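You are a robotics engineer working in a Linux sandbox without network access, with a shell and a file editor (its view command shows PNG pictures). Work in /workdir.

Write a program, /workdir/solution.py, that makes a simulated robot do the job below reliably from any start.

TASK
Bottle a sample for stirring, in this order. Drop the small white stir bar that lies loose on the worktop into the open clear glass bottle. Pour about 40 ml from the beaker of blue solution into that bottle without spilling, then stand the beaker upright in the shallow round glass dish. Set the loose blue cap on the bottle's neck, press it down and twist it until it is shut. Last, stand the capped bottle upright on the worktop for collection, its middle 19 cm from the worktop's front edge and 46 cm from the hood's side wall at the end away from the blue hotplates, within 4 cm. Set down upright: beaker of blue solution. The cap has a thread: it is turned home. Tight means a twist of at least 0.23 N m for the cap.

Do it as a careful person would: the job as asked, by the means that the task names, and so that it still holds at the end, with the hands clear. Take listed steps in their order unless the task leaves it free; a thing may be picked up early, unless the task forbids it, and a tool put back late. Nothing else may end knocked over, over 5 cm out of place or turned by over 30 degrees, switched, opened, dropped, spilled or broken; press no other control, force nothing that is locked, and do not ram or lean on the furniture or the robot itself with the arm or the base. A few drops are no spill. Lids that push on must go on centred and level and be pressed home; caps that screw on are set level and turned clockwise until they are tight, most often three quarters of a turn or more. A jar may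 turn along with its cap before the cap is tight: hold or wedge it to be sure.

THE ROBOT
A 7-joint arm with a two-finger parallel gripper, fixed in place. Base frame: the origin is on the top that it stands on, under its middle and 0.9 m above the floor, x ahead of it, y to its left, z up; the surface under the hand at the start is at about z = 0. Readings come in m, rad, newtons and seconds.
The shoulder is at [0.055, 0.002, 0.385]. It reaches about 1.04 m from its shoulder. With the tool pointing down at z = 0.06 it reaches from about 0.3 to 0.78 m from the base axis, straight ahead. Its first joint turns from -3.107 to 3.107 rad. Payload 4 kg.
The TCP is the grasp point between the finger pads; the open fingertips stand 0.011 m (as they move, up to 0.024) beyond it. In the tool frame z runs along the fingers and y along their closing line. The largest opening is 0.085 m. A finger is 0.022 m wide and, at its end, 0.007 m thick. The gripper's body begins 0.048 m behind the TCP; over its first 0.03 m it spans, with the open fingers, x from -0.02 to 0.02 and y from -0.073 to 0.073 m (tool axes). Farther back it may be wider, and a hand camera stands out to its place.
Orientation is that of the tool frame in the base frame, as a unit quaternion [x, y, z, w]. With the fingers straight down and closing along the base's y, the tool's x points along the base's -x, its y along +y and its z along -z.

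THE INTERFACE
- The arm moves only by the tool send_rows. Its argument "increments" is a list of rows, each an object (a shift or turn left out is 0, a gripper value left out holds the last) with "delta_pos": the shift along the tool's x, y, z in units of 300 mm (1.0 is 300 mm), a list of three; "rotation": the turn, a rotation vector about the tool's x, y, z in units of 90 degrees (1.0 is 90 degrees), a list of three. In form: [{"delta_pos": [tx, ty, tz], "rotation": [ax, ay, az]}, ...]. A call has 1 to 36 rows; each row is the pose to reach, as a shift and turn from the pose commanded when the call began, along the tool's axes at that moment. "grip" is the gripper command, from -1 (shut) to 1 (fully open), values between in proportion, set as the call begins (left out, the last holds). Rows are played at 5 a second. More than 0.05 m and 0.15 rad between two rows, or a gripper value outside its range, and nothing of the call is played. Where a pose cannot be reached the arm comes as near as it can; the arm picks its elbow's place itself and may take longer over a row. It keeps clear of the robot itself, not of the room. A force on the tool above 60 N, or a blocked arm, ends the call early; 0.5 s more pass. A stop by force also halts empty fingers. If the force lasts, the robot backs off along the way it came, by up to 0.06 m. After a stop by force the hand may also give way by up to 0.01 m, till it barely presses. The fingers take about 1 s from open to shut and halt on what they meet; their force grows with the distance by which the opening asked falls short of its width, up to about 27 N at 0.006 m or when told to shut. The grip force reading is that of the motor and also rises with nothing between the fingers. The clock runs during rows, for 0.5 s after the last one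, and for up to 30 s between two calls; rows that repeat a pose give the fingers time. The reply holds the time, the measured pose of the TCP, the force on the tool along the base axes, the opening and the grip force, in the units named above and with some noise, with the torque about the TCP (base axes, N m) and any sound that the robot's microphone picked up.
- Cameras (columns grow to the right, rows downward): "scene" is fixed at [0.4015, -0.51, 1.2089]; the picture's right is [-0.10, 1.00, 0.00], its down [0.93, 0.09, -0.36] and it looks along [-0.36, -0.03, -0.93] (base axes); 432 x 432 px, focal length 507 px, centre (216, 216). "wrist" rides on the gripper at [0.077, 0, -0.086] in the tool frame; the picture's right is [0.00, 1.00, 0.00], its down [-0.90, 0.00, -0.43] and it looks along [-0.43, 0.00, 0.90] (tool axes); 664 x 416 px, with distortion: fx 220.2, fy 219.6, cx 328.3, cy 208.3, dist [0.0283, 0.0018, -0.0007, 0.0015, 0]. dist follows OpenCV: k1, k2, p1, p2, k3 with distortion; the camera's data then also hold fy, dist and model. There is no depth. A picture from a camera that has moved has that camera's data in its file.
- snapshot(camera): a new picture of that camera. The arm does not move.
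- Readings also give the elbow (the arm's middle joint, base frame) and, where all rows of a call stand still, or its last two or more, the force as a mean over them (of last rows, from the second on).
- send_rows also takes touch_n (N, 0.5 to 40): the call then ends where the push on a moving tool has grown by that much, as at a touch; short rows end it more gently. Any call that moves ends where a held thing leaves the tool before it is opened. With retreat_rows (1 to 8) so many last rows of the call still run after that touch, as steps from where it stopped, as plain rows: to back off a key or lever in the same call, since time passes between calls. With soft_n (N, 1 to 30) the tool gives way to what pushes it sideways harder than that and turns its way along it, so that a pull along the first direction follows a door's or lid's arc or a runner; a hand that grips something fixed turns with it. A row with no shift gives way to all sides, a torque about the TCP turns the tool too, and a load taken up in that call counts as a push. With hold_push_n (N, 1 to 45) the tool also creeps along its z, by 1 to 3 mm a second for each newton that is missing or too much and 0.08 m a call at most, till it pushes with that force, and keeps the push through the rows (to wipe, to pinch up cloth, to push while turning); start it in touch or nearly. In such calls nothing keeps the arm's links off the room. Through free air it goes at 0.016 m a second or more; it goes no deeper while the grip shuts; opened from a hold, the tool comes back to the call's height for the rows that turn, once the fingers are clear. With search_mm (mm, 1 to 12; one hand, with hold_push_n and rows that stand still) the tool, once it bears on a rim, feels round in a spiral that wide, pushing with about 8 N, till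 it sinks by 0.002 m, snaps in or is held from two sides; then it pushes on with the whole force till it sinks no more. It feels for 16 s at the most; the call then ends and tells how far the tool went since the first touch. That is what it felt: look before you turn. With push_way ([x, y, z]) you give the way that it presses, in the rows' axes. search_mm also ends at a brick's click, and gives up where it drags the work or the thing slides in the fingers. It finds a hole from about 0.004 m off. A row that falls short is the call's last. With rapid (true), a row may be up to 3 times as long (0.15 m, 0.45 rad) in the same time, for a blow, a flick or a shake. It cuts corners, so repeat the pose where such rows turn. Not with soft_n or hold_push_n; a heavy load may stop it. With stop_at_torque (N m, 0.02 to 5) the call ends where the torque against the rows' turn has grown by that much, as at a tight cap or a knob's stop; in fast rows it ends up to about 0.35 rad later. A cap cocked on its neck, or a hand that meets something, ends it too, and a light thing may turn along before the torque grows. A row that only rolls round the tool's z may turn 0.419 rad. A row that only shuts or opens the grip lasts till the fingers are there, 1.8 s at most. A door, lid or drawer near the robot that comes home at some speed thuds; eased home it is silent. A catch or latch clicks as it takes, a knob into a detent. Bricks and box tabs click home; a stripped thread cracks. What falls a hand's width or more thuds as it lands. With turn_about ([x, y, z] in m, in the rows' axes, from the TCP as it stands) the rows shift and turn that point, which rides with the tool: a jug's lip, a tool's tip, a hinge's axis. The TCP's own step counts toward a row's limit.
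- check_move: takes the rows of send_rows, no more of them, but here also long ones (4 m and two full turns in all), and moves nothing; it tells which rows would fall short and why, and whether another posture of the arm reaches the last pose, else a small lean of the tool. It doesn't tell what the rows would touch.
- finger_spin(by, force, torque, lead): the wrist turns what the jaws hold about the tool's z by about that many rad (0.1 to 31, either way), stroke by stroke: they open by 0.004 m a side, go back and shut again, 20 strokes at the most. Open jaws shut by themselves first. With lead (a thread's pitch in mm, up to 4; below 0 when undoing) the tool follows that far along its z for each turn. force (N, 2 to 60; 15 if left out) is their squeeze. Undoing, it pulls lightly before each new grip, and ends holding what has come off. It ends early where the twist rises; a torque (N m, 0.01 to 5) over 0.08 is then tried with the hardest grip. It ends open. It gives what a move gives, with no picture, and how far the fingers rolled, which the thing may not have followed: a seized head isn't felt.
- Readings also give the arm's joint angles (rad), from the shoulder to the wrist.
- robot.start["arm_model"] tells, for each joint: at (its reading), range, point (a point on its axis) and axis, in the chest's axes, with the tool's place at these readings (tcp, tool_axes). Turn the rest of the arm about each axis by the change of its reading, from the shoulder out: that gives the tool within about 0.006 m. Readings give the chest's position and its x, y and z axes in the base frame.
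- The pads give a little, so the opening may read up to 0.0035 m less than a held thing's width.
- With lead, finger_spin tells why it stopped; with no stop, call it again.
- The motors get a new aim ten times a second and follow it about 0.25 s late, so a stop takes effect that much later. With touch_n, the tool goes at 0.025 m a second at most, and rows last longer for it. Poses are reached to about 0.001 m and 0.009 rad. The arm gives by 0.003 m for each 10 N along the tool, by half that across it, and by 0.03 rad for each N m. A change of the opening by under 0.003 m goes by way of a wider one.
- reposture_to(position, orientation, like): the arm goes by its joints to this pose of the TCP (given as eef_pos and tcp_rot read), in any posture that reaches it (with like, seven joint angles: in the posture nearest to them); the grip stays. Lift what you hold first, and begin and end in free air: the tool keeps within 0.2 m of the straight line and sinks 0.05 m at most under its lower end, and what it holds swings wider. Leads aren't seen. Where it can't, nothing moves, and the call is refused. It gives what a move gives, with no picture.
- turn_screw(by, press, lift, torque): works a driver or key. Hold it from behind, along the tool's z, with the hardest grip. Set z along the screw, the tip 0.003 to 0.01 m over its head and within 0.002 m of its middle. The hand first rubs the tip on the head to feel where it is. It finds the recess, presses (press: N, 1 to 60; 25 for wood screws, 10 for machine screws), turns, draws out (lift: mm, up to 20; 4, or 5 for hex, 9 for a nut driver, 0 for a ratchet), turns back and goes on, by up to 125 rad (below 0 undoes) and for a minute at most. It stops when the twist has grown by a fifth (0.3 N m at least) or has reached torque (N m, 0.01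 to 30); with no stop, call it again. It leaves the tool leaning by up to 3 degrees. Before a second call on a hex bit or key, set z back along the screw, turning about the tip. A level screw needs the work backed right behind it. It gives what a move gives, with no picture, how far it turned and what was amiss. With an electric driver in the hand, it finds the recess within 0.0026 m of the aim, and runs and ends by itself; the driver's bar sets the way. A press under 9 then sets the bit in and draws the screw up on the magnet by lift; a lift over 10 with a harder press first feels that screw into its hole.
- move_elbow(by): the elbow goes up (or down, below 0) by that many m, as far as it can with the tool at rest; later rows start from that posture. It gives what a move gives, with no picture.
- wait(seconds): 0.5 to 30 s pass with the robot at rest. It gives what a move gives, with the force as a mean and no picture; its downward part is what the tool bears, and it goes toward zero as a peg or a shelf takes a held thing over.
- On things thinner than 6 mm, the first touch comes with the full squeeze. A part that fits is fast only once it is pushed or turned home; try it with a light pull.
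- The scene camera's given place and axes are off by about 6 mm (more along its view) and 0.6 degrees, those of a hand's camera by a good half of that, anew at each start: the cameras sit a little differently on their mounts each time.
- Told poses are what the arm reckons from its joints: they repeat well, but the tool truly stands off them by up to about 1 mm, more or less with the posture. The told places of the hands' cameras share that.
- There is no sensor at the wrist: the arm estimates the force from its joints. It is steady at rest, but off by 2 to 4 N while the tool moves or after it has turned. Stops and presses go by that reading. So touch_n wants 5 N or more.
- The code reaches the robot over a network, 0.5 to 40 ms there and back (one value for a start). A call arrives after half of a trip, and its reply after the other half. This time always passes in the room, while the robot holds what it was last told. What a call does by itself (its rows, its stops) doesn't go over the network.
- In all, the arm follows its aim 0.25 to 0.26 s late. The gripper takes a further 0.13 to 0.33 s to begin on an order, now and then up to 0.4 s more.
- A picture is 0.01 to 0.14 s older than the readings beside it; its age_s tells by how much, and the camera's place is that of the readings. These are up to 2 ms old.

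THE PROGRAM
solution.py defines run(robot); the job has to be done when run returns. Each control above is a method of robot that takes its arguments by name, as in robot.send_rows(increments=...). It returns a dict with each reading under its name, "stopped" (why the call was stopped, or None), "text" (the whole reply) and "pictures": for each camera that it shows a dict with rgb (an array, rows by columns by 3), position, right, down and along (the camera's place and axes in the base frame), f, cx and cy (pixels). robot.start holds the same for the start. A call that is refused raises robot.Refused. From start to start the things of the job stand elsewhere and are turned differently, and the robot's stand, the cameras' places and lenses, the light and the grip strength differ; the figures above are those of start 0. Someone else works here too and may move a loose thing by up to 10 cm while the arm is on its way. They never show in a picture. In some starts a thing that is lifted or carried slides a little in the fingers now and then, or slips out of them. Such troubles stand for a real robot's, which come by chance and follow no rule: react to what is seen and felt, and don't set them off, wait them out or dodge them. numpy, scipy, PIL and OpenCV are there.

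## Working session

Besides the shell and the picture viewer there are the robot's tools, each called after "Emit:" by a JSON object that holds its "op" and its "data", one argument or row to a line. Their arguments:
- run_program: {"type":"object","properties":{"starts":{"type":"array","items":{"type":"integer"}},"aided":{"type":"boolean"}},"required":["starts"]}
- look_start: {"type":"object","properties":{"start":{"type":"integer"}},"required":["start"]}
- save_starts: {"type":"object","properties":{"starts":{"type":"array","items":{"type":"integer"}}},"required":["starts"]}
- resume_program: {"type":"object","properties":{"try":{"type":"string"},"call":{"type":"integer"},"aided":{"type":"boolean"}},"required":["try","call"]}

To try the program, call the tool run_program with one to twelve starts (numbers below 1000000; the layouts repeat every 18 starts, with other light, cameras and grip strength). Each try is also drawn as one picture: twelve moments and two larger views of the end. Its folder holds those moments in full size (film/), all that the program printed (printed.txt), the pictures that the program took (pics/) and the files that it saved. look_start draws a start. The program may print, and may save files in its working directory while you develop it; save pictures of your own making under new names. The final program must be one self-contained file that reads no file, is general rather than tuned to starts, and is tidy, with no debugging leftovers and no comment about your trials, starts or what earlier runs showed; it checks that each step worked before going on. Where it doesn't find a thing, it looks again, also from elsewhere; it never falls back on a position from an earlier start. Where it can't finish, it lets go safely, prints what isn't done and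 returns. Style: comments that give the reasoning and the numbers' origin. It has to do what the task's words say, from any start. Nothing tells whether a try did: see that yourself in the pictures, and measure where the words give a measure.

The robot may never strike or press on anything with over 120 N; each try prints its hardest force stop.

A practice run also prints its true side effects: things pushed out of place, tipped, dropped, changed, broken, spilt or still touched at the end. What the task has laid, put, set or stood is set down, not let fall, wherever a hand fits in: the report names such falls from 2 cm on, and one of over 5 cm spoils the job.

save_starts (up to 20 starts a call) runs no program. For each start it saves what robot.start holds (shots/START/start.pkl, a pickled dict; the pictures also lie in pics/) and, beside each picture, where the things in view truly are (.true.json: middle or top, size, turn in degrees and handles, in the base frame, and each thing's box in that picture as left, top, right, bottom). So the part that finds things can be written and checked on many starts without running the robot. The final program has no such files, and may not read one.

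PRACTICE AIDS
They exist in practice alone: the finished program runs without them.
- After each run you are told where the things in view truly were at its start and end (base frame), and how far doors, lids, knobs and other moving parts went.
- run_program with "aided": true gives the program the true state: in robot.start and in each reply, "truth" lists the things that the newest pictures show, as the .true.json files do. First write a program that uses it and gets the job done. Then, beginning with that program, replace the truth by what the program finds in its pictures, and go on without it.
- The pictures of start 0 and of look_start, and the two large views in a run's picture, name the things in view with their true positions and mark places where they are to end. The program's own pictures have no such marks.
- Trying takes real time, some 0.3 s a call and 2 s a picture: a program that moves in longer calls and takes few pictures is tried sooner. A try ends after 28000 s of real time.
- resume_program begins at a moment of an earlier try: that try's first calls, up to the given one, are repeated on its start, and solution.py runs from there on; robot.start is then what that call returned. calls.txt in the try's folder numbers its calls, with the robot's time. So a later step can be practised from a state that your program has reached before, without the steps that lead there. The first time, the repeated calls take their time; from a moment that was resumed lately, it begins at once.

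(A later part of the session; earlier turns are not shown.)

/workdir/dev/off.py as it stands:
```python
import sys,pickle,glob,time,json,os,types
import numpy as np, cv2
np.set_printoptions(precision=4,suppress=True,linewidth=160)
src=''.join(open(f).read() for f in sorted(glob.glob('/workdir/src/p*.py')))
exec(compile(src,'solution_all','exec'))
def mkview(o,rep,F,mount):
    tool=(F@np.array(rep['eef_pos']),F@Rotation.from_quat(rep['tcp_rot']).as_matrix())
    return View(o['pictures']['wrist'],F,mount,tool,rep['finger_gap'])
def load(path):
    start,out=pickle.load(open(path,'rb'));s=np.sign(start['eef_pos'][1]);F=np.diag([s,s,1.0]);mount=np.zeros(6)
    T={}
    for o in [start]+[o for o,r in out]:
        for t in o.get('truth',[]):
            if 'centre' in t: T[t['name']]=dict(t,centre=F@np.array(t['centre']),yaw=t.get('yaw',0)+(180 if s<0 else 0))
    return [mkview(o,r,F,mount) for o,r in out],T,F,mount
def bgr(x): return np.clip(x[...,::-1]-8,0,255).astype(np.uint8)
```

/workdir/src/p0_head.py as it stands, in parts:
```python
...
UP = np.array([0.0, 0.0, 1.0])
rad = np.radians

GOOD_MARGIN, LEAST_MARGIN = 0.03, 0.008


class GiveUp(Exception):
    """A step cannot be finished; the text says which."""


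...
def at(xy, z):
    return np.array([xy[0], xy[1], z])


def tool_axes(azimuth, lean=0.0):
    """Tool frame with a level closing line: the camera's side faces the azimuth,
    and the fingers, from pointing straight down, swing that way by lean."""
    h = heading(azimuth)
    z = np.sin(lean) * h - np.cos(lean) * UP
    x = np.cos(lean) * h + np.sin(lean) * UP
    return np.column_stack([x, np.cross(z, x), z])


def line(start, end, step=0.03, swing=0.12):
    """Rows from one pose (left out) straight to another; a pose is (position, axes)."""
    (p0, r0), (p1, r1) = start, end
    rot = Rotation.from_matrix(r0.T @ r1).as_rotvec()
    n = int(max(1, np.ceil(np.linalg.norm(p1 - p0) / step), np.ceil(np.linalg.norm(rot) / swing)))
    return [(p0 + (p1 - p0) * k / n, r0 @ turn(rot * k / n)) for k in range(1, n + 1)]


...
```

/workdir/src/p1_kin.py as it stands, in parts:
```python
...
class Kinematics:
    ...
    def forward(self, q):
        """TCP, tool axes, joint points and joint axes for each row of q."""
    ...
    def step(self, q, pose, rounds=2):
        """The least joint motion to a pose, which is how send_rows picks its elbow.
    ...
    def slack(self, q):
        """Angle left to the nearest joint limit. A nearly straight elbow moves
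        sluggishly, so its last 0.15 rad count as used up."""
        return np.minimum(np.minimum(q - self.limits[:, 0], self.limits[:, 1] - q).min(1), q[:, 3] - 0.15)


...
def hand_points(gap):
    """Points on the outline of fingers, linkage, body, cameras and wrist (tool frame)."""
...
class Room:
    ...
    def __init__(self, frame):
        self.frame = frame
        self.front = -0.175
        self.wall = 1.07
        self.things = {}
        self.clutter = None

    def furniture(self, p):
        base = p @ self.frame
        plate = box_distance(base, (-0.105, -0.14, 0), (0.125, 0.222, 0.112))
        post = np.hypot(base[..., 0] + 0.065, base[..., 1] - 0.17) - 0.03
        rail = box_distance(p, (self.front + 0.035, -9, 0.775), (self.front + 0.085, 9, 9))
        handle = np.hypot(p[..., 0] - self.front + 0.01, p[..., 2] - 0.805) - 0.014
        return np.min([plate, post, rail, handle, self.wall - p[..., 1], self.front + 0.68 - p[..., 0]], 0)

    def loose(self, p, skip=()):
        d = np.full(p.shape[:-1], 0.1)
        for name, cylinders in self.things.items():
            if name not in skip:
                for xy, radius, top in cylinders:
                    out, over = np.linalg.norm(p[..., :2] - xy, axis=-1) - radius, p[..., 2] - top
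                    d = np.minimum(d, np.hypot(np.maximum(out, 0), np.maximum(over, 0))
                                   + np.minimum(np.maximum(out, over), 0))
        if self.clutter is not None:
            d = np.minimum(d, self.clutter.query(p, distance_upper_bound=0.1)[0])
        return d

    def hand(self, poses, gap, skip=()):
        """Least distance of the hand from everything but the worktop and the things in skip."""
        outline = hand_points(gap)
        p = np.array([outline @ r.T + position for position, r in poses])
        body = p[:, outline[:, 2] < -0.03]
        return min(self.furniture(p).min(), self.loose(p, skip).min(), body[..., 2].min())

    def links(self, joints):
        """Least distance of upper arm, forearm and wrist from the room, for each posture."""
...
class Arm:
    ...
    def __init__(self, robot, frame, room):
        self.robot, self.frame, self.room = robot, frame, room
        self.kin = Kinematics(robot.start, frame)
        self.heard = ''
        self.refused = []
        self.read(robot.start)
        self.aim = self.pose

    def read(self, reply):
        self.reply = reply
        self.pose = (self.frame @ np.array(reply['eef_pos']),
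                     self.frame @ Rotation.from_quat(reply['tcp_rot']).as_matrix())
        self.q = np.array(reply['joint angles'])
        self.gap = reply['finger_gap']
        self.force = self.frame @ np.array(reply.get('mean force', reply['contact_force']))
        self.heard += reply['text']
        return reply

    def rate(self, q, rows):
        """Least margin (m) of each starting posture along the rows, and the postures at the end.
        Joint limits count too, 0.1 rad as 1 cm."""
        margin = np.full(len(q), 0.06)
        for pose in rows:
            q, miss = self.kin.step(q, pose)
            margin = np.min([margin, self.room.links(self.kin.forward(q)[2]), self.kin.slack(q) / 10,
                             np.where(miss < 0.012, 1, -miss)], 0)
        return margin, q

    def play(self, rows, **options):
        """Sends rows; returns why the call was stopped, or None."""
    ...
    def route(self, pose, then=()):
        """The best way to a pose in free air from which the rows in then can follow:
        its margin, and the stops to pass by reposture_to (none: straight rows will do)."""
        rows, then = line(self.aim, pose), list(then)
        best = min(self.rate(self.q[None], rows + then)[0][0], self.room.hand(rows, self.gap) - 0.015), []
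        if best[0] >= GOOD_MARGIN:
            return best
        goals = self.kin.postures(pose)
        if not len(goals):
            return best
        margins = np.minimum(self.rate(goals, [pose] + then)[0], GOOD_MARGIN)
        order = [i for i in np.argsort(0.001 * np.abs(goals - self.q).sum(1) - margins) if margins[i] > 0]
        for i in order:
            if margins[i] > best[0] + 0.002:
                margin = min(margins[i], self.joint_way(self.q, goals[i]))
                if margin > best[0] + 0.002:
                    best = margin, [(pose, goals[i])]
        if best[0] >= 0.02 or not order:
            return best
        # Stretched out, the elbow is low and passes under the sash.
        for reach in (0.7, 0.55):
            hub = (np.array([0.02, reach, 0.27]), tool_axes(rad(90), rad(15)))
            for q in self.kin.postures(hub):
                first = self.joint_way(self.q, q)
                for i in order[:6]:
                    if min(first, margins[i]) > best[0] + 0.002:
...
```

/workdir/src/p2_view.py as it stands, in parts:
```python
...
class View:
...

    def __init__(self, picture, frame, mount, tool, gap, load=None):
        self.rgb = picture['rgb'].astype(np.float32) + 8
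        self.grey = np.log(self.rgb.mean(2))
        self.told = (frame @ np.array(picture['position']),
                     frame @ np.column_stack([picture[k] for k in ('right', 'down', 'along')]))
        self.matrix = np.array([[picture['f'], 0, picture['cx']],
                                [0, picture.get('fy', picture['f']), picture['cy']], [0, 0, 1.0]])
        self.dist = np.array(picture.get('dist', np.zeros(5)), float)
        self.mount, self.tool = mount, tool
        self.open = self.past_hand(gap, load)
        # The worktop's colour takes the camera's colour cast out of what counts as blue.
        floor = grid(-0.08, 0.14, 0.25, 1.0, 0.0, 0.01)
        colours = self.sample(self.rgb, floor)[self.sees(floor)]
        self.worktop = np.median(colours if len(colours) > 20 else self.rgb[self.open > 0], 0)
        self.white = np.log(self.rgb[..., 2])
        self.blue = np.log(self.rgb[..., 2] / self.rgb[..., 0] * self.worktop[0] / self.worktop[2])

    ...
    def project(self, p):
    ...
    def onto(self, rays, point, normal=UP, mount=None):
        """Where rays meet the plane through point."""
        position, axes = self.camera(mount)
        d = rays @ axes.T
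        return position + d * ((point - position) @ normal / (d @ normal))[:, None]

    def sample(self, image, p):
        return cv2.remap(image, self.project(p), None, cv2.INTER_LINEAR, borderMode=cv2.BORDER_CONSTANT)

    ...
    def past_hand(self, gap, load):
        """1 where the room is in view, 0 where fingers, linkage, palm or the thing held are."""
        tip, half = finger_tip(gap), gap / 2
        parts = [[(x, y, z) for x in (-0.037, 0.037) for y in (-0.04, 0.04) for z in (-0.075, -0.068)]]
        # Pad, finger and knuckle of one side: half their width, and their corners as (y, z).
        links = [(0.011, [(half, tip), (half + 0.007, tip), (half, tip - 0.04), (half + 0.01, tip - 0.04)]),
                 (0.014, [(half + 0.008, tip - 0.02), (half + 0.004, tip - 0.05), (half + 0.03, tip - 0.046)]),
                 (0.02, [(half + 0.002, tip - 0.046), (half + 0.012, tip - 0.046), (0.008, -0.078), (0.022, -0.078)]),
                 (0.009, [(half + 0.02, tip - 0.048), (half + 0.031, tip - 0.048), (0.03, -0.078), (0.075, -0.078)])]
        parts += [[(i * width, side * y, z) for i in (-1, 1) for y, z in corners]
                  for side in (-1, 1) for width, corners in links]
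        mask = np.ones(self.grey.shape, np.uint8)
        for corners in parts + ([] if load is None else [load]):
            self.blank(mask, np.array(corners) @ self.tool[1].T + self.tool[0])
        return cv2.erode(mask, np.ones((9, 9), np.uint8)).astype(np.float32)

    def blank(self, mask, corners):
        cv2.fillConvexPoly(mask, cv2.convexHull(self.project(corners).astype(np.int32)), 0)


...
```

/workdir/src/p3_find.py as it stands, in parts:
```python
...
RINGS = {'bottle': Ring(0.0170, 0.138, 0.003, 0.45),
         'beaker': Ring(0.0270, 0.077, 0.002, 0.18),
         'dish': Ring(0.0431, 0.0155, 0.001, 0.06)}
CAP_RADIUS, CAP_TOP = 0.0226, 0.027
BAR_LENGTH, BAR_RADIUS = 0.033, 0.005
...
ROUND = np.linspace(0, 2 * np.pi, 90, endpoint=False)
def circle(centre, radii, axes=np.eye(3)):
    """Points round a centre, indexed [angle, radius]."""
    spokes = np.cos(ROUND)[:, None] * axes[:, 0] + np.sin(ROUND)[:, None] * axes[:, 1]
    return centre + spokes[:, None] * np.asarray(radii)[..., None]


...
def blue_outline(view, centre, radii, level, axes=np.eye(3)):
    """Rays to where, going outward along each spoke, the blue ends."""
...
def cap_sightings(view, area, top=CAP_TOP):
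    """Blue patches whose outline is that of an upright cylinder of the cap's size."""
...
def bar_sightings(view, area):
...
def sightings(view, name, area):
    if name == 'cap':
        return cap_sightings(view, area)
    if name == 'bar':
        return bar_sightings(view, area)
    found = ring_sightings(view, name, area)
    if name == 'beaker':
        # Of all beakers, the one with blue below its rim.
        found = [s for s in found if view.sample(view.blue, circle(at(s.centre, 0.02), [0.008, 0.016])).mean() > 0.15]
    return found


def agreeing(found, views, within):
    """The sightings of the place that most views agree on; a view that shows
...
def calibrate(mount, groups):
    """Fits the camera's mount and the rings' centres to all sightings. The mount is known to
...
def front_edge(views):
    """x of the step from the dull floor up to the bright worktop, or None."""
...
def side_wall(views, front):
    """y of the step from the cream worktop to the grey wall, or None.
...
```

View /workdir/view/a.png

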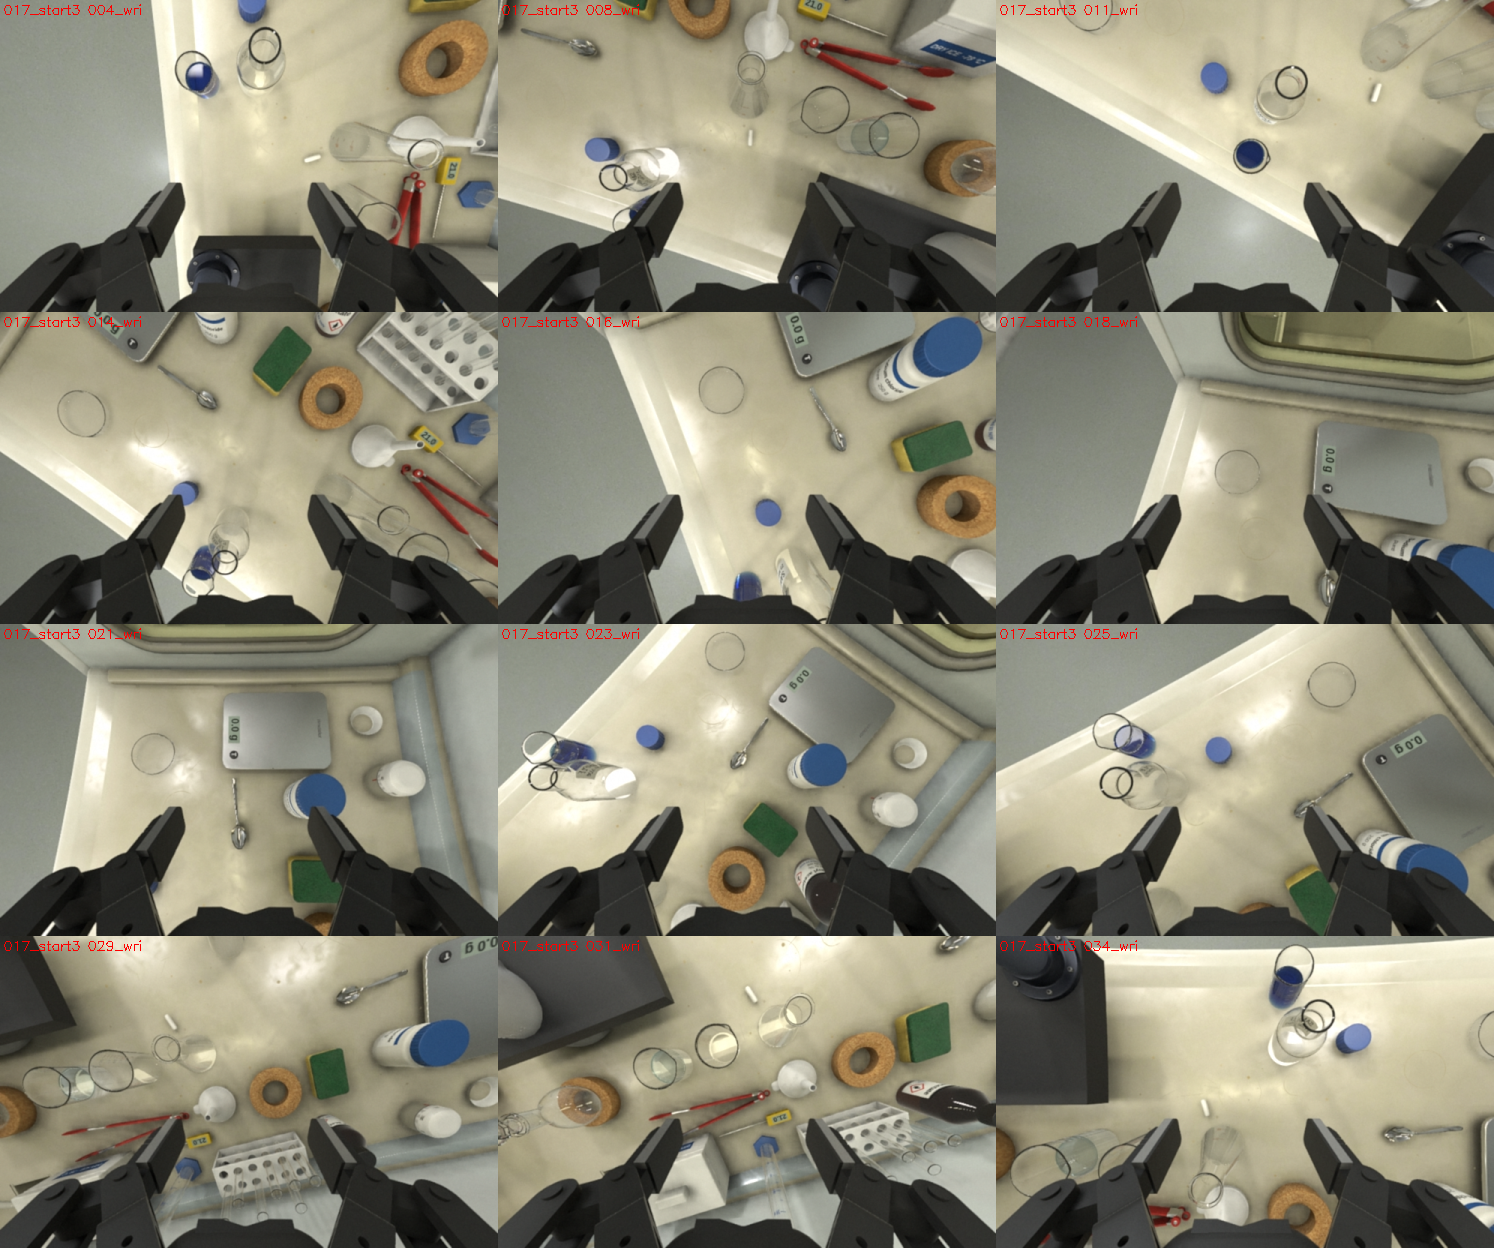

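```bash
cd /workdir && python3 - <<'E'
import pickle
st,out=pickle.load(open('runs/017_start3/survey.pkl','rb'))
T={}
for o in [st]+[o for o,r in out]:
    for t in o.get('truth',[]): T[t['name']]=t
for k,t in T.items(): print({a:b for a,b in t.items() if a not in('box',)})
E
ls runs/009_start6 runs/015_start6 runs/006_start6| grep pkl | tr '\n' ' '; cat runs/013_start6/printed.txt | cut -c1-230 | head -50
```

```text
{'name': 'long stir bar', 'centre': [0.136, 0.348, 0.005], 'size': [0.033, 0.01, 0.01], 'yaw': -163.0, 'tilt': 0, 'foot_top_z': [0.0, 0.01]}
{'name': 'sample bottle', 'centre': [0.021, 0.503, 0.068], 'size': [0.07, 0.07, 0.136], 'yaw': -109.0, 'tilt': 0, 'foot_top_z': [0.0, 0.136]}
{'name': 'beaker of blue solution', 'centre': [-0.077, 0.494, 0.038], 'size': [0.059, 0.057, 0.076], 'yaw': 111.0, 'tilt': 0, 'foot_top_z': [0.0, 0.076]}
{'name': 'glass dish', 'centre': [0.007, 0.87, 0.007], 'size': [0.088, 0.088, 0.014], 'yaw': 126.0, 'tilt': 0, 'foot_top_z': [0.0, 0.014]}
{'name': 'hood worktop front', 'top': [0.015, 0.41, 0.0], 'size': [1.12, 0.23], 'yaw': -90.0}
{'name': 'conical flask', 'centre': [0.21, 0.38, 0.073], 'size': [0.084, 0.084, 0.145], 'yaw': -90.0, 'tilt': 0, 'foot_top_z': [0.0, 0.145]}
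{'name': 'lab beaker', 'centre': [0.21, 0.26, 0.048], 'size': [0.075, 0.071, 0.095], 'yaw': -50.0, 'tilt': 0, 'foot_top_z': [0.0, 0.095]}
{'name': 'cap', 'centre': [0.01, 0.62, 0.013], 'size': [0.047, 0.047, 0.026], 'yaw': -90.0, 'tilt': 0, 'foot_top_z': [0.0, 0.026]}
{'name': 'beaker of water', 'centre': [0.21, 0.15, 0.048], 'size': [0.075, 0.071, 0.095], 'yaw': -90.0, 'tilt': 0, 'foot_top_z': [0.0, 0.095]}
{'name': 'small funnel', 'centre': [0.33, 0.38, 0.048], 'size': [0.1, 0.085, 0.095], 'yaw': -90.0, 'tilt': 0, 'foot_top_z': [0.0, 0.095]}
{'name': 'cork ring', 'centre': [0.335, 0.52, 0.015], 'size': [0.11, 0.11, 0.03], 'yaw': -90.0, 'tilt': 0, 'foot_top_z': [0.0, 0.03]}
{'name': 'water valve', 'centre': [-0.193, 0.37, -0.148], 'handles': [[-0.194, 0.37, -0.148]], 'moves': 'turns', 'axis': [-1.0, 0.0, 0.0], 'pivot': [-0.166, 0.37, -0.148], 'now': 0.0, 'shut_open': [0.0, 180.0]}
{'name': 'kitchen tongs', 'centre': [0.35, 0.174, 0.015], 'size': [0.269, 0.045, 0.03], 'yaw': -90.0, 'tilt': 0, 'foot_top_z': [0.0, 0.03], 'handles': [[0.335, 0.206, 0.015]]}
{'name': 'digital probe thermometer', 'centre': [0.402, 0.261, 0.007], 'size': [0.178, 0.026, 0.014], 'yaw': -90.0, 'tilt': 0, 'foot_top_z': [0.0, 0.014]}
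{'name': 'test tube', 'centre': [0.454, 0.499, 0.079], 'size': [0.15, 0.017, 0.017], 'yaw': 158.0, 'tilt': 92, 'foot_top_z': [0.003, 0.154]}
{'name': 'measuring cylinder', 'centre': [0.47, 0.27, 0.125], 'size': [0.066, 0.057, 0.25], 'yaw': -90.0, 'tilt': 0, 'foot_top_z': [0.0, 0.25]}
{'name': 'teaspoon', 'centre': [0.18, 0.75, 0.007], 'size': [0.14, 0.029, 0.014], 'yaw': -85.0, 'tilt': 0, 'foot_top_z': [0.0, 0.014], 'handles': [[0.178, 0.769, 0.007]]}
{'name': 'sponge', 'centre': [0.325, 0.635, 0.016], 'corners': [[0.37, 0.605, 0.029], [0.37, 0.665, 0.003], [0.28, 0.665, 0.003], [0.28, 0.605, 0.003]], 'top_z': 0.032}
{'name': 'jar lid', 'centre': [0.31, 0.775, 0.09], 'size': [0.07, 0.069, 0.015], 'yaw': -90.0, 'tilt': 0, 'foot_top_z': [0.083, 0.098]}
{'name': 'bottle cap', 'centre': [0.45, 0.615, 0.127], 'size': [0.034, 0.034, 0.016], 'yaw': -104.0, 'tilt': 0, 'foot_top_z': [0.119, 0.135]}
{'name': 'salt jar', 'centre': [0.31, 0.775, 0.047], 'size': [0.072, 0.072, 0.094], 'yaw': -90.0, 'tilt': 0, 'foot_top_z': [0.0, 0.094]}
{'name': 'digital scale tare button', 'centre': [0.174, 0.865, 0.019], 'handles': [[0.174, 0.865, 0.021]], 'moves': 'slides', 'axis': [0.0, 0.0, -1.0], 'now': -0.0, 'shut_open': [0.0, 0.002]}
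{'name': 'digital scale', 'centre': [0.26, 0.92, 0.009], 'size': [0.17, 0.22, 0.018], 'yaw': -90.0, 'tilt': 0, 'foot_top_z': [0.0, 0.018]}
{'name': 'hood fan switch', 'centre': [-0.173, 0.91, -0.144], 'handles': [[-0.177, 0.91, -0.144]], 'moves': 'turns', 'axis': [0.0, 1.0, 0.0], 'pivot': [-0.171, 0.91, -0.145], 'now': 11.0, 'shut_open': [-11.0, 11.0]}
{'name': 'hood light switch', 'centre': [-0.173, 0.97, -0.144], 'handles': [[-0.177, 0.97, -0.144]], 'moves': 'turns', 'axis': [0.0, 1.0, 0.0], 'pivot': [-0.171, 0.97, -0.145], 'now': 11.0, 'shut_open': [-11.0, 11.0]}
{'name': 'dial', 'centre': [0.47, 0.81, 0.048], 'moves': 'turns', 'axis': [0.0, 0.0, -1.0], 'pivot': [0.47, 0.81, 0.039], 'now': 0.0, 'shut_open': [0.0, 355.0]}
{'name': 'ethyl acetate bottle', 'centre': [0.45, 0.615, 0.066], 'size': [0.066, 0.066, 0.132], 'yaw': -104.0, 'tilt': 0, 'foot_top_z': [0.0, 0.132]}
{'name': 'kitchen timer', 'centre': [0.47, 0.81, 0.017], 'size': [0.062, 0.062, 0.034], 'yaw': -90.0, 'tilt': 0, 'foot_top_z': [0.0, 0.035]}
{'name': 'foam lid', 'centre': [0.45, 0.07, 0.091], 'size': [0.17, 0.13, 0.045], 'yaw': -90.0, 'tilt': 0, 'foot_top_z': [0.068, 0.113], 'handles': [[0.45, 0.07, 0.103]]}
s_40.pkl s_44.pkl s_48.pkl s_52.pkl s_56.pkl s_60.pkl s_64.pkl s_68.pkl s_at.pkl s_back.pkl s_down.pkl s_grip.pkl s_left.pkl s_lift.pkl s_over.pkl s_pre.pkl s_top.pkl s_wait.pkl s_barat.pkl s_barcheck.pkl s_bardrop.pkl s_barheld.pkl s_barin.pkl s_barover.pkl s_barpre.pkl s_capat.pkl s_capover.pkl s_cappre.pkl s_captouch.pkl s_t0.pkl s_t1.pkl s_t2.pkl s_t3.pkl s_t4.pkl s_t5.pkl s_t6.pkl s_back.pkl s_hold.pkl s_top.pkl regrip 92.3 [0.0295 0.4956 0.143 ] az -168.6 F [0.9, 0.5, -1.0] T [0.01, 0.23, 0.03] gap 0.0464 ['mean force: [0.97, 0.43, -0.86]']
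     [('sample', [0.03, 0.496, 0.068], 171.0, 0), ('cap', [0.03, 0.496, 0.132], 109.0, 0)]
push 94.5 [0.0291 0.4962 0.1427] az -168.5 F [2.4, -7.2, 29.3] T [-0.22, 0.15, 0.01] gap 0.0464 ['mean force: [2.22, -6.42, 24.83]']
turn 100.4 [0.0304 0.4975 0.1407] az 37.0 F [1.7, -6.4, 30.1] T [-0.06, 0.3, -0.3] gap 0.0464 []
     [('sample', [0.03, 0.497, 0.068], 170.0, 0), ('cap', [0.03, 0.497, 0.13], -45.0, 0)]
regrip 108.8 [0.0297 0.4954 0.1413] az -151.4 F [0.0, 0.1, -2.9] T [0.11, 0.17, 0.0] gap 0.0459 ['mean force: [0.14, 0.07, -2.76]']
     [('sample', [0.03, 0.496, 0.068], 170.0, 0), ('cap', [0.03, 0.495, 0.13], -45.0, 0)]
push 110.9 [0.0292 0.4961 0.1412] az -151.4 F [2.0, -8.8, 30.7] T [-0.17, -0.01, 0.05] gap 0.0459 ['mean force: [1.88, -7.35, 24.48]']
turn 112.2 [0.0291 0.4963 0.1411] az -162.5 F [2.7, -8.8, 29.7] T [-0.2, 0.28, 0.11] gap 0.0459 []
     [('sample', [0.03, 0.496, 0.068], 169.0, 0), ('cap', [0.029, 0.497, 0.13], -56.0, 0)]
turn 113.6 [0.029  0.4964 0.141 ] az -174.0 F [1.9, -8.9, 28.0] T [-0.19, 0.3, -0.05] gap 0.0459 []
     [('sample', [0.029, 0.496, 0.068], 169.0, 0), ('cap', [0.029, 0.497, 0.13], -67.0, 0)]
turn 114.9 [0.0288 0.4966 0.1408] az 174.6 F [2.3, -7.0, 30.3] T [-0.45, 0.34, -0.1] gap 0.0459 []
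     [('sample', [0.029, 0.497, 0.068], 169.0, 0), ('cap', [0.029, 0.497, 0.13], -79.0, 0)]
turn 116.3 [0.0291 0.4965 0.1403] az 163.0 F [2.2, -4.9, 29.7] T [-0.49, 0.43, -0.07] gap 0.0459 []
     [('sample', [0.029, 0.497, 0.068], 169.0, 0), ('cap', [0.029, 0.497, 0.129], -91.0, 0)]
turn 117.7 [0.0291 0.4966 0.1402] az 151.5 F [1.6, -5.4, 28.0] T [-0.16, 0.52, -0.06] gap 0.0459 []
     [('sample', [0.029, 0.497, 0.068], 169.0, 0), ('cap', [0.029, 0.497, 0.129], -102.0, 0)]
turn 119.0 [0.0291 0.4967 0.14  ] az 140.2 F [1.6, -6.5, 30.9] T [-0.09, 0.44, -0.15] gap 0.0459 []
     [('sample', [0.029, 0.497, 0.068], 169.0, 0), ('cap', [0.029, 0.497, 0.129], -113.0, 0)]
turn 120.4 [0.0288 0.497  0.1398] az 128.5 F [0.3, -5.1, 32.4] T [-0.39, 0.12, -0.23] gap 0.0459 []
     [('sample', [0.029, 0.497, 0.068], 168.0, 0), ('cap', [0.029, 0.497, 0.129], -125.0, 0)]
turn 121.7 [0.0288 0.4972 0.1398] az 117.3 F [-1.6, -5.6, 28.8] T [0.06, 0.08, -0.15] gap 0.0459 []
     [('sample', [0.029, 0.497, 0.068], 168.0, 0), ('cap', [0.029, 0.498, 0.129], -136.0, 0)]
turn 123.0 [0.0278 0.4978 0.1395] az 105.9 F [1.3, -4.6, 29.7] T [0.06, 0.65, -0.12] gap 0.0459 []
     [('sample', [0.028, 0.498, 0.068], 165.0, 0), ('cap', [0.028, 0.498, 0.129], -148.0, 0)]
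turn 124.4 [0.0273 0.4996 0.1396] az 94.9 F [-2.1, -2.6, 30.3] T [0.21, 0.2, 0.17] gap 0.0459 []
     [('sample', [0.027, 0.5, 0.068], 160.0, 0), ('cap', [0.027, 0.5, 0.129], -159.0, 0)]
turn 125.7 [0.029  0.5011 0.1394] az 83.1 F [-1.1, -0.5, 29.3] T [0.34, 0.18, -0.02] gap 0.0459 []
     [('sample', [0.029, 0.501, 0.068], 150.0, 0), ('cap', [0.029, 0.501, 0.129], -171.0, 0)]
turn 127.0 [0.03   0.5004 0.1393] az 71.8 F [0.7, -0.9, 29.3] T [0.06, 0.28, -0.05] gap 0.0459 []
     [('sample', [0.03, 0.501, 0.068], 141.0, 0), ('cap', [0.03, 0.501, 0.129], 178.0, 0)]
turn 128.4 [0.0296 0.5009 0.1393] az 60.2 F [1.3, 1.1, 28.0] T [-0.07, 0.39, -0.09] gap 0.0459 []
     [('sample', [0.03, 0.501, 0.068], 129.0, 0), ('cap', [0.03, 0.501, 0.129], 166.0, 0)]
turn 129.7 [0.0296 0.5014 0.1395] az 48.9 F [0.6, -1.3, 29.8] T [0.26, 0.28, -0.04] gap 0.0459 []
     [('sample', [0.03, 0.502, 0.068], 118.0, 0), ('cap', [0.03, 0.502, 0.129], 155.0, 0)]
```

```bash
cd /workdir && python3 - <<'E'
import pickle,cv2,numpy as np
ims=[]
for run,tag in (('009_start6','barpre'),('009_start6','barover'),('009_start6','barin'),('009_start6','barcheck'),('009_start6','capover'),('009_start6','captouch'),('006_start6','40'),('015_start6','back'),('015_start6','top')):
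    _,o,rep=pickle.load(open(f'runs/{run}/s_{tag}.pkl','rb')); im=o['pictures']['wrist']['rgb'][...,::-1].copy(); cv2.putText(im,tag,(5,20),0,0.7,(0,0,255),2); ims.append(cv2.resize(im,None,fx=0.8,fy=0.8))
cv2.imwrite('view/a.png',np.vstack([np.hstack(ims[i:i+3]) for i in (0,3,6)]))
E
```

```text
(no output)
```

View /workdir/view/a.png

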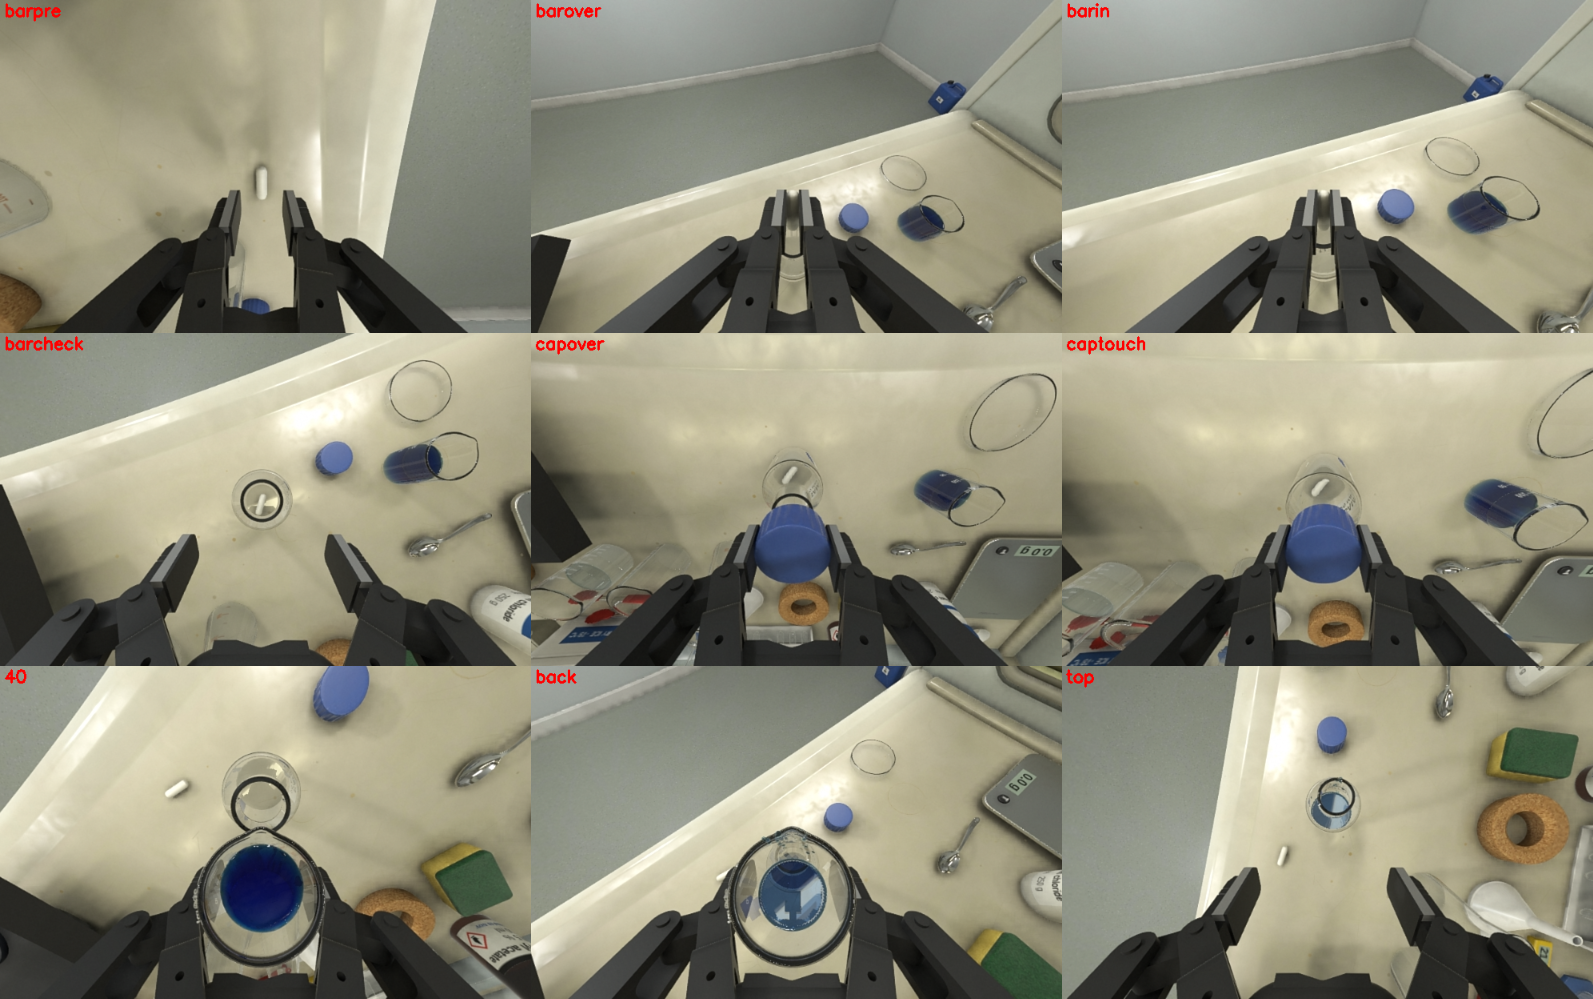

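```bash
cd /workdir && python3 - <<'E'
import re
def sub(path, a, b):
    s=open(path).read(); assert s.count(a)==1,(path,a,s.count(a)); open(path,'w').write(s.replace(a,b))
p0,p1,p2,p3='src/p0_head.py','src/p1_kin.py','src/p2_view.py','src/p3_find.py'
sub(p0,'''class GiveUp(Exception):
    """A step cannot be finished; the text says which."""
''','''class Trouble(Exception):
    """A step did not go as planned; the text says what was seen or felt."""
''')
sub(p0,'''def tool_axes(''','''def apart(a, b):
    return np.linalg.norm(np.subtract(a[:2], b[:2]))


def azimuth_of(vector):
    return np.arctan2(vector[1], vector[0])


def tool_axes(''')
sub(p0,'''def line(start, end, step=0.03, swing=0.12):
    """Rows from one pose (left out) straight to another; a pose is (position, axes)."""''','''def compose(a, b):
    """The pose b, given in the frame a; a pose is (position, axes)."""
    return a[0] + a[1] @ b[0], a[1] @ b[1]


def inverse(pose):
    return -pose[1].T @ pose[0], pose[1].T


def shifted(pose, by):
    return pose[0] + by, pose[1]


def raised(pose, z):
    return at(pose[0], z), pose[1]


def line(start, end, step=0.03, swing=0.12):
    """Rows from one pose (left out) straight to another."""''')
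sub(p1,"(-0.105, -0.14, 0), (0.125, 0.222, 0.112)","(-0.095, -0.135, 0), (0.122, 0.217, 0.105)")
sub(p1,'''    def hand(self, poses, gap, skip=()):
        """Least distance of the hand from everything but the worktop and the things in skip."""
        outline = hand_points(gap)
        p = np.array([outline @ r.T + position for position, r in poses])
        body = p[:, outline[:, 2] < -0.03]
        return min(self.furniture(p).min(), self.loose(p, skip).min(), body[..., 2].min())
''','''    def hand(self, poses, gap, skip=(), load=NOTHING):
        """Least distance of the hand and its load from all but the things in skip.
        Fingers and load may come down to the worktop."""
        outline = np.vstack([hand_points(gap), load])
        p = np.array([outline @ r.T + position for position, r in poses])
        body = p[:, outline[:, 2] < -0.045]
        return min(self.furniture(p).min(), self.loose(p, skip).min(), body[..., 2].min())
''')
sub(p0,"rad = np.radians\n","NOTHING = np.zeros((0, 3))\nrad = np.radians\n")
sub(p1,'''        for name, cylinders in self.things.items():
            if name not in skip:
                for xy, radius, top in cylinders:
                    out, over = np.linalg.norm(p[..., :2] - xy, axis=-1) - radius, p[..., 2] - top
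''','''        for name, place in self.places.items():
            if name not in skip:
                for radius, top in BODIES[name]:
                    out, over = np.linalg.norm(p[..., :2] - place[:2], axis=-1) - radius, p[..., 2] - top
''')
sub(p1,"self.things = {}","self.places = {}")
sub(p1,"d = np.full(p.shape[:-1], 0.1)","d = np.full(p.shape[:-1], 0.05)")
sub(p1,"distance_upper_bound=0.1)[0])","distance_upper_bound=0.05)[0])")
sub(p0,"GOOD_MARGIN, LEAST_MARGIN = 0.03, 0.008\n",'''GOOD_MARGIN, LEAST_MARGIN = 0.02, 0.008
CAMERA = np.array([0.077, 0.0, -0.086])

# The things of the job as stacks of cylinders (radius, top). Once it wears its cap, the bottle is 'capped'.
BODIES = {'bottle': [(0.035, 0.095), (0.028, 0.105), (0.021, 0.138)],
          'capped': [(0.035, 0.095), (0.028, 0.105), (0.024, 0.146)],
          'beaker': [(0.031, 0.077)], 'dish': [(0.044, 0.015)], 'cap': [(0.024, 0.027)], 'bar': [(0.017, 0.01)]}
''')
sub(p1,'''        margin = np.full(len(q), 0.06)
        for pose in rows:
            q, miss = self.kin.step(q, pose)
            margin = np.min([margin, self.room.links(self.kin.forward(q)[2]), self.kin.slack(q) / 10,
                             np.where(miss < 0.012, 1, -miss)], 0)
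''','''        margin = np.full(len(q), 0.06)
        for pose in rows:
            q, miss = self.kin.step(q, pose)
            margin = np.min([margin, self.room.links(self.kin.forward(q)[2]), self.kin.slack(q) / 10,
                             np.where(miss < 0.012, 1, -miss)], 0)
            if margin.max() < LEAST_MARGIN:
                break
''')
sub(p1,"if best[0] >= 0.02 or not order:","if best[0] >= GOOD_MARGIN or not order:")
sub(p1,"        if best[0] >= GOOD_MARGIN:\n            return best\n        goals","        if best[0] >= WIDE_MARGIN:\n            return best\n        goals")
sub(p1,"[pose] + then)[0], GOOD_MARGIN)","[pose] + then)[0], WIDE_MARGIN)")
sub(p0,"GOOD_MARGIN, LEAST_MARGIN = 0.02, 0.008","WIDE_MARGIN, GOOD_MARGIN, LEAST_MARGIN = 0.03, 0.02, 0.008")
sub(p1,'''        self.heard = ''
''','')
sub(p1,'''        self.heard += reply['text']
''','')
# masks
sub(p2,"for z in (-0.075, -0.068)]]","for z in (-0.075, -0.06)]]")
sub(p2,"(0.02, [(half + 0.002, tip - 0.046), (half + 0.012, tip - 0.046), (0.008, -0.078), (0.022, -0.078)])","(0.02, [(half, tip - 0.046), (half + 0.012, tip - 0.046), (0.003, -0.078), (0.022, -0.078)])")
sub(p2,"def __init__(self, picture, frame, mount, tool, gap, load=None):","def __init__(self, picture, frame, mount, tool, gap, load=NOTHING):")
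sub(p2,"parts + ([] if load is None else [load])","parts + ([load] if len(load) else [])")
sub(p3,'''    if name == 'bar':
        return bar_sightings(view, area)
''','''    if name == 'capped':
        return cap_sightings(view, area, CAPPED_TOP)
    if name == 'bar':
        return bar_sightings(view, area)
''')
sub(p3,"CAP_RADIUS, CAP_TOP = 0.0226, 0.027","CAP_RADIUS, CAP_TOP, CAPPED_TOP = 0.0226, 0.027, 0.144")
s=open(p3).read()
s+='''

def outline(name):
    """Points on a thing's outline, in its own frame: origin under its middle, x toward the spout or along the bar."""
    if name == 'bar':
        return np.array([(x, y, z) for x in (-0.0165, 0.0165) for y in (-0.005, 0.005) for z in (0, 0.01)])
    floors = [0] + [top for _, top in BODIES[name]]
    return np.concatenate([circle(UP * z, [radius])[::6, 0] for floor, (radius, top) in zip(floors, BODIES[name])
                           for z in np.linspace(floor, top, 3)])


def clutter_points(views, places, front):
    """Points that fill the other glassware and tools behind the job's things. A cell of 4 mm is kept
    if every view shows it on a dark line (a glass rim), or every view in a colour unlike the worktop's."""
    cell = 0.004
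    cells = np.mgrid[front + 0.3:front + 0.52:cell, 0.1:1.0:cell, 0.015:0.165:cell].astype(np.float32)
    p = cells.reshape(3, -1).T
    alive, votes, left = np.full(len(p), 3, np.uint8), np.zeros(len(p), int), np.arange(len(p))
    for view in views:
        lines = cv2.morphologyEx(view.grey, cv2.MORPH_BLACKHAT, np.ones((7, 7), np.uint8)) > 0.11
        colour = np.log(view.rgb / view.worktop)
        solid = (np.ptp(colour, axis=2) > 0.16) | (colour.mean(2) < -0.55)
        marks = (cv2.dilate(lines.astype(np.uint8), np.ones((5, 5), np.uint8))
                 + 2 * cv2.dilate(solid.astype(np.uint8), np.ones((3, 3), np.uint8)))
        telling = (view.open > 0).astype(np.uint8)
        for name, place in places.items():
            view.blank(telling, outline(name) * 1.1 + at(place, 0))
        pixels = np.round(view.project(p[left])).astype(int)
        inside = (pixels >= 0).all(1) & (pixels < marks.shape[::-1]).all(1)
        u, v = pixels[inside].T
        told = left[inside][telling[v, u] > 0]
        alive[told] &= marks[v, u][telling[v, u] > 0]
        votes[told] += 1
        left = left[alive[left] > 0]
    kept = ((alive > 0) & (votes >= 3)).reshape(cells.shape[1:])
    labels, _ = ndimage.label(kept, np.ones((3, 3, 3)))
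    kept &= np.bincount(labels.ravel())[labels] >= 8
    # Clear walls don't show, so all below a rim is filled in, widening by 1 in 5 like a conical flask.
    height = (kept * cells[2]).max(2)
    r = np.hypot(*np.mgrid[-7:8, -7:8]) * cell
    height = ndimage.grey_dilation(height, structure=-5 * r, mode='constant')
    return p[(cells[2] <= height[..., None]).ravel()]


# The beaker inside: its radius and depth, and its spout's tip in its own frame.
BORE, DEPTH, LIP = 0.026, 0.073, np.array([0.031, 0.0, 0.076])


def fit_circle(view, rays, centre, radius, normal=UP):
    """Centre of the circle of a known radius through the rays, and how far each passes outside it."""
    fit = optimize.least_squares(
        lambda c: (np.linalg.norm(view.onto(rays, c, normal) - c, axis=1) - radius) / 0.0004,
        centre, loss='cauchy', x_scale=0.001, max_nfev=30)
    return fit.x, fit.fun * 0.0004


def held_rim(view, centre, axes):
    """Centre of the held beaker's rim and its bulge along each spoke. Its outer edge lies
    against the black fingers, so the inner one (radius 25.5 mm) is traced."""
    for band in (0.008, 0.003, 0.003):
        spokes = circle(centre, 0.0255 + np.arange(-band, band + 0.0025, 0.0002), axes)
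        fall = ndimage.gaussian_filter1d(np.exp(view.sample(view.grey, spokes) / 2), 2.5, axis=1, order=1)
        rays = view.rays(view.project(spokes[np.arange(len(ROUND)), fall.argmin(1)]))
        centre, bulge = fit_circle(view, rays, centre, 0.0255, axes[:, 2])
    return centre, bulge


def held_surface(view, rim):
    """Centre of the solution's surface in the held beaker, or None; its size in the picture tells its depth."""
    centre = rim - UP * 0.045
    for _ in range(2):
        rays = blue_outline(view, centre, np.arange(0.014, 0.034, 0.0003), 0.3)
        if len(rays) < 45:
            return None
        centre, off = fit_circle(view, rays, centre, BORE)
    return centre if (np.abs(off) < 0.0008).mean() > 0.5 else None


def tilt_that_keeps(ml):
    """The tilt at which the beaker holds just so much: the cylinder's part below a level through the lip."""
    x, tilts = np.linspace(-BORE, BORE, 200), rad(np.arange(85, 30, -0.5))
    depth = np.maximum(DEPTH - np.outer(np.tan(tilts), BORE - x), 0)
    return np.interp(ml, 1e6 * (x[1] - x[0]) * depth @ (2 * np.sqrt(BORE ** 2 - x ** 2)), tilts)
'''
open(p3,'w').write(s)
E
cat > dev/t6.py <<'E'
exec(open('/workdir/dev/off.py').read())
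F=np.eye(3)
for run,tags in (('016_start6',['hand0','hand1','hand2','hand3','w0','w1','w2','w3']),('006_start6',['grip','lift','over','back','40']),('015_start6',['back','hold'])):
  for tag in tags:
    _,o,rep=pickle.load(open(f'runs/{run}/s_{tag}.pkl','rb')); v=mkview(o,rep,F,np.zeros(6)); v.open[:]=1
    axes=v.tool[1]@tool_axes(0,rad(45)).T
    rim,off=held_rim(v,v.tool[0]+axes[:,2]*0.032,axes); c=held_surface(v,rim)
    print(tag,((rim-v.tool[0])@axes*1000).round(1),(np.abs(off)<0.0006).mean().round(2),None if c is None else (np.pi*BORE**2*(DEPTH-np.linalg.norm(rim-c))*1e6).round(1))
print([(m,np.degrees(tilt_that_keeps(m)).round(1)) for m in (79,60,52,39,32,18.5)])
ims=[]
for n in (3,1,17,16,4,9):
    V,T,F,m=load(f'runs/017_start{n}/survey.pkl')
    area=(-0.15,0.27,0.15,1.04); t=time.time()
    G={n:agreeing([s for v in V for s in sightings(v,n,area)],V,0.012) for n in RINGS}
    c=calibrate(m,list(G.items())); places=dict(zip(RINGS,c))
    for k in ('cap','bar'):
        G[k]=agreeing([s for v in V for s in sightings(v,k,area)],V,0.007); places[k]=np.median([s.centre for s in G[k]],0)
    t1=time.time(); q=clutter_points(V,places,-0.175)
    names={'bottle':'sample bottle','beaker':'beaker of blue solution','dish':'glass dish','cap':'cap','bar':'long stir bar'}
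    print(n,round(t1-t,1),round(time.time()-t1,1),len(q),{k:(len(G[k]),((places[k]-T[names[k]]['centre'])[:2]*1000).round(1).tolist()) for k in G},front_edge(V),side_wall(V,-0.175))
    H=np.zeros((128,240)); np.maximum.at(H,(((q[:,0]+0.155)/0.004).round().astype(int),((q[:,1]-0.1)/0.004).round().astype(int)),q[:,2])
    im=cv2.applyColorMap((H/0.18*255).astype(np.uint8),cv2.COLORMAP_JET); im[H==0]=255; im=cv2.resize(im,None,fx=3.2,fy=3.2,interpolation=0)
    for n,tt in T.items():
        if 'size' in tt: cv2.circle(im,(int((tt['centre'][1]-0.1)/0.003*2.4),int((tt['centre'][0]+0.155)/0.003*2.4)),int(min(tt['size'][:2])/2/0.003*2.4),(0,0,0),1)
    ims.append(im)
cv2.imwrite('view/a.png',np.vstack([np.hstack(ims[i:i+2]) for i in range(0,len(ims),2)]))
E
python3 dev/t6.py
```

```text
hand0 [-4.1  0.5 30.1] 0.69 79.2
hand1 [-3.7  0.6 30.2] 0.76 52.1
hand2 [-3.2  0.7 29.8] 0.71 32.2
hand3 [-3.1  0.7 28.5] 0.71 17.6
w0 [-4.1  1.  30.1] 0.86 79.4
w1 [-3.2  0.4 30.5] 0.78 52.3
w2 [-3.1  0.6 30.4] 0.77 32.9
w3 [-3.   0.8 29. ] 0.69 18.5
grip [-4.2  0.7 30.1] 0.81 78.5
lift [-4.1  0.5 29.9] 0.77 79.8
over [-4.3  0.8 30.1] 0.73 79.3
back [-4.4  0.5 29.8] 0.76 38.8
40 [-4.5  0.8 30. ] 0.67 None
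back [-4.2  0.6 29.8] 0.74 32.8
hold [-4.6  0.4 30.1] 0.74 None
[(79, np.float64(54.0)), (60, np.float64(60.4)), (52, np.float64(63.2)), (39, np.float64(68.0)), (32, np.float64(70.8)), (18.5, np.float64(76.7))]
3 18.4 1.3 122829 {'bottle': (7, [0.3, -0.0]), 'beaker': (4, [-0.4, 1.0]), 'dish': (7, [0.7, -0.5]), 'cap': (7, [0.1, -0.2]), 'bar': (6, [0.0, -0.5])} -0.16899999999999982 1.0640000000000003
1 17.8 1.1 150057 {'bottle': (6, [0.6, 1.1]), 'beaker': (7, [-0.3, 0.9]), 'dish': (6, [1.4, 0.4]), 'cap': (8, [0.5, 1.0]), 'bar': (3, [-0.5, 1.0])} -0.16699999999999982 1.0640000000000003
17 15.9 0.8 151830 {'bottle': (7, [-0.6, -0.0]), 'beaker': (8, [-0.8, -0.7]), 'dish': (8, [-0.5, -0.1]), 'cap': (7, [-0.7, 0.5]), 'bar': (8, [-1.5, -0.7])} -0.17099999999999982 1.0640000000000003
16 17.1 1.0 168861 {'bottle': (6, [1.0, 0.1]), 'beaker': (7, [2.2, -0.9]), 'dish': (8, [2.0, -0.3]), 'cap': (7, [1.3, 0.2]), 'bar': (7, [0.0, -0.5])} -0.16699999999999982 1.1140000000000003
4 16.7 1.0 143412 {'bottle': (6, [-0.5, -0.3]), 'beaker': (6, [-0.6, -1.6]), 'dish': (9, [0.1, -1.0]), 'cap': (8, [-1.0, -0.3]), 'bar': (5, [-2.0, -0.5])} -0.16899999999999982 1.0640000000000003
9 17.6 0.8 146589 {'bottle': (7, [0.9, 0.5]), 'beaker': (7, [1.9, 0.5]), 'dish': (9, [1.1, 0.5]), 'cap': (7, [0.7, 1.0]), 'bar': (4, [-0.2, 0.5])} -0.16899999999999982 1.0660000000000003
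```

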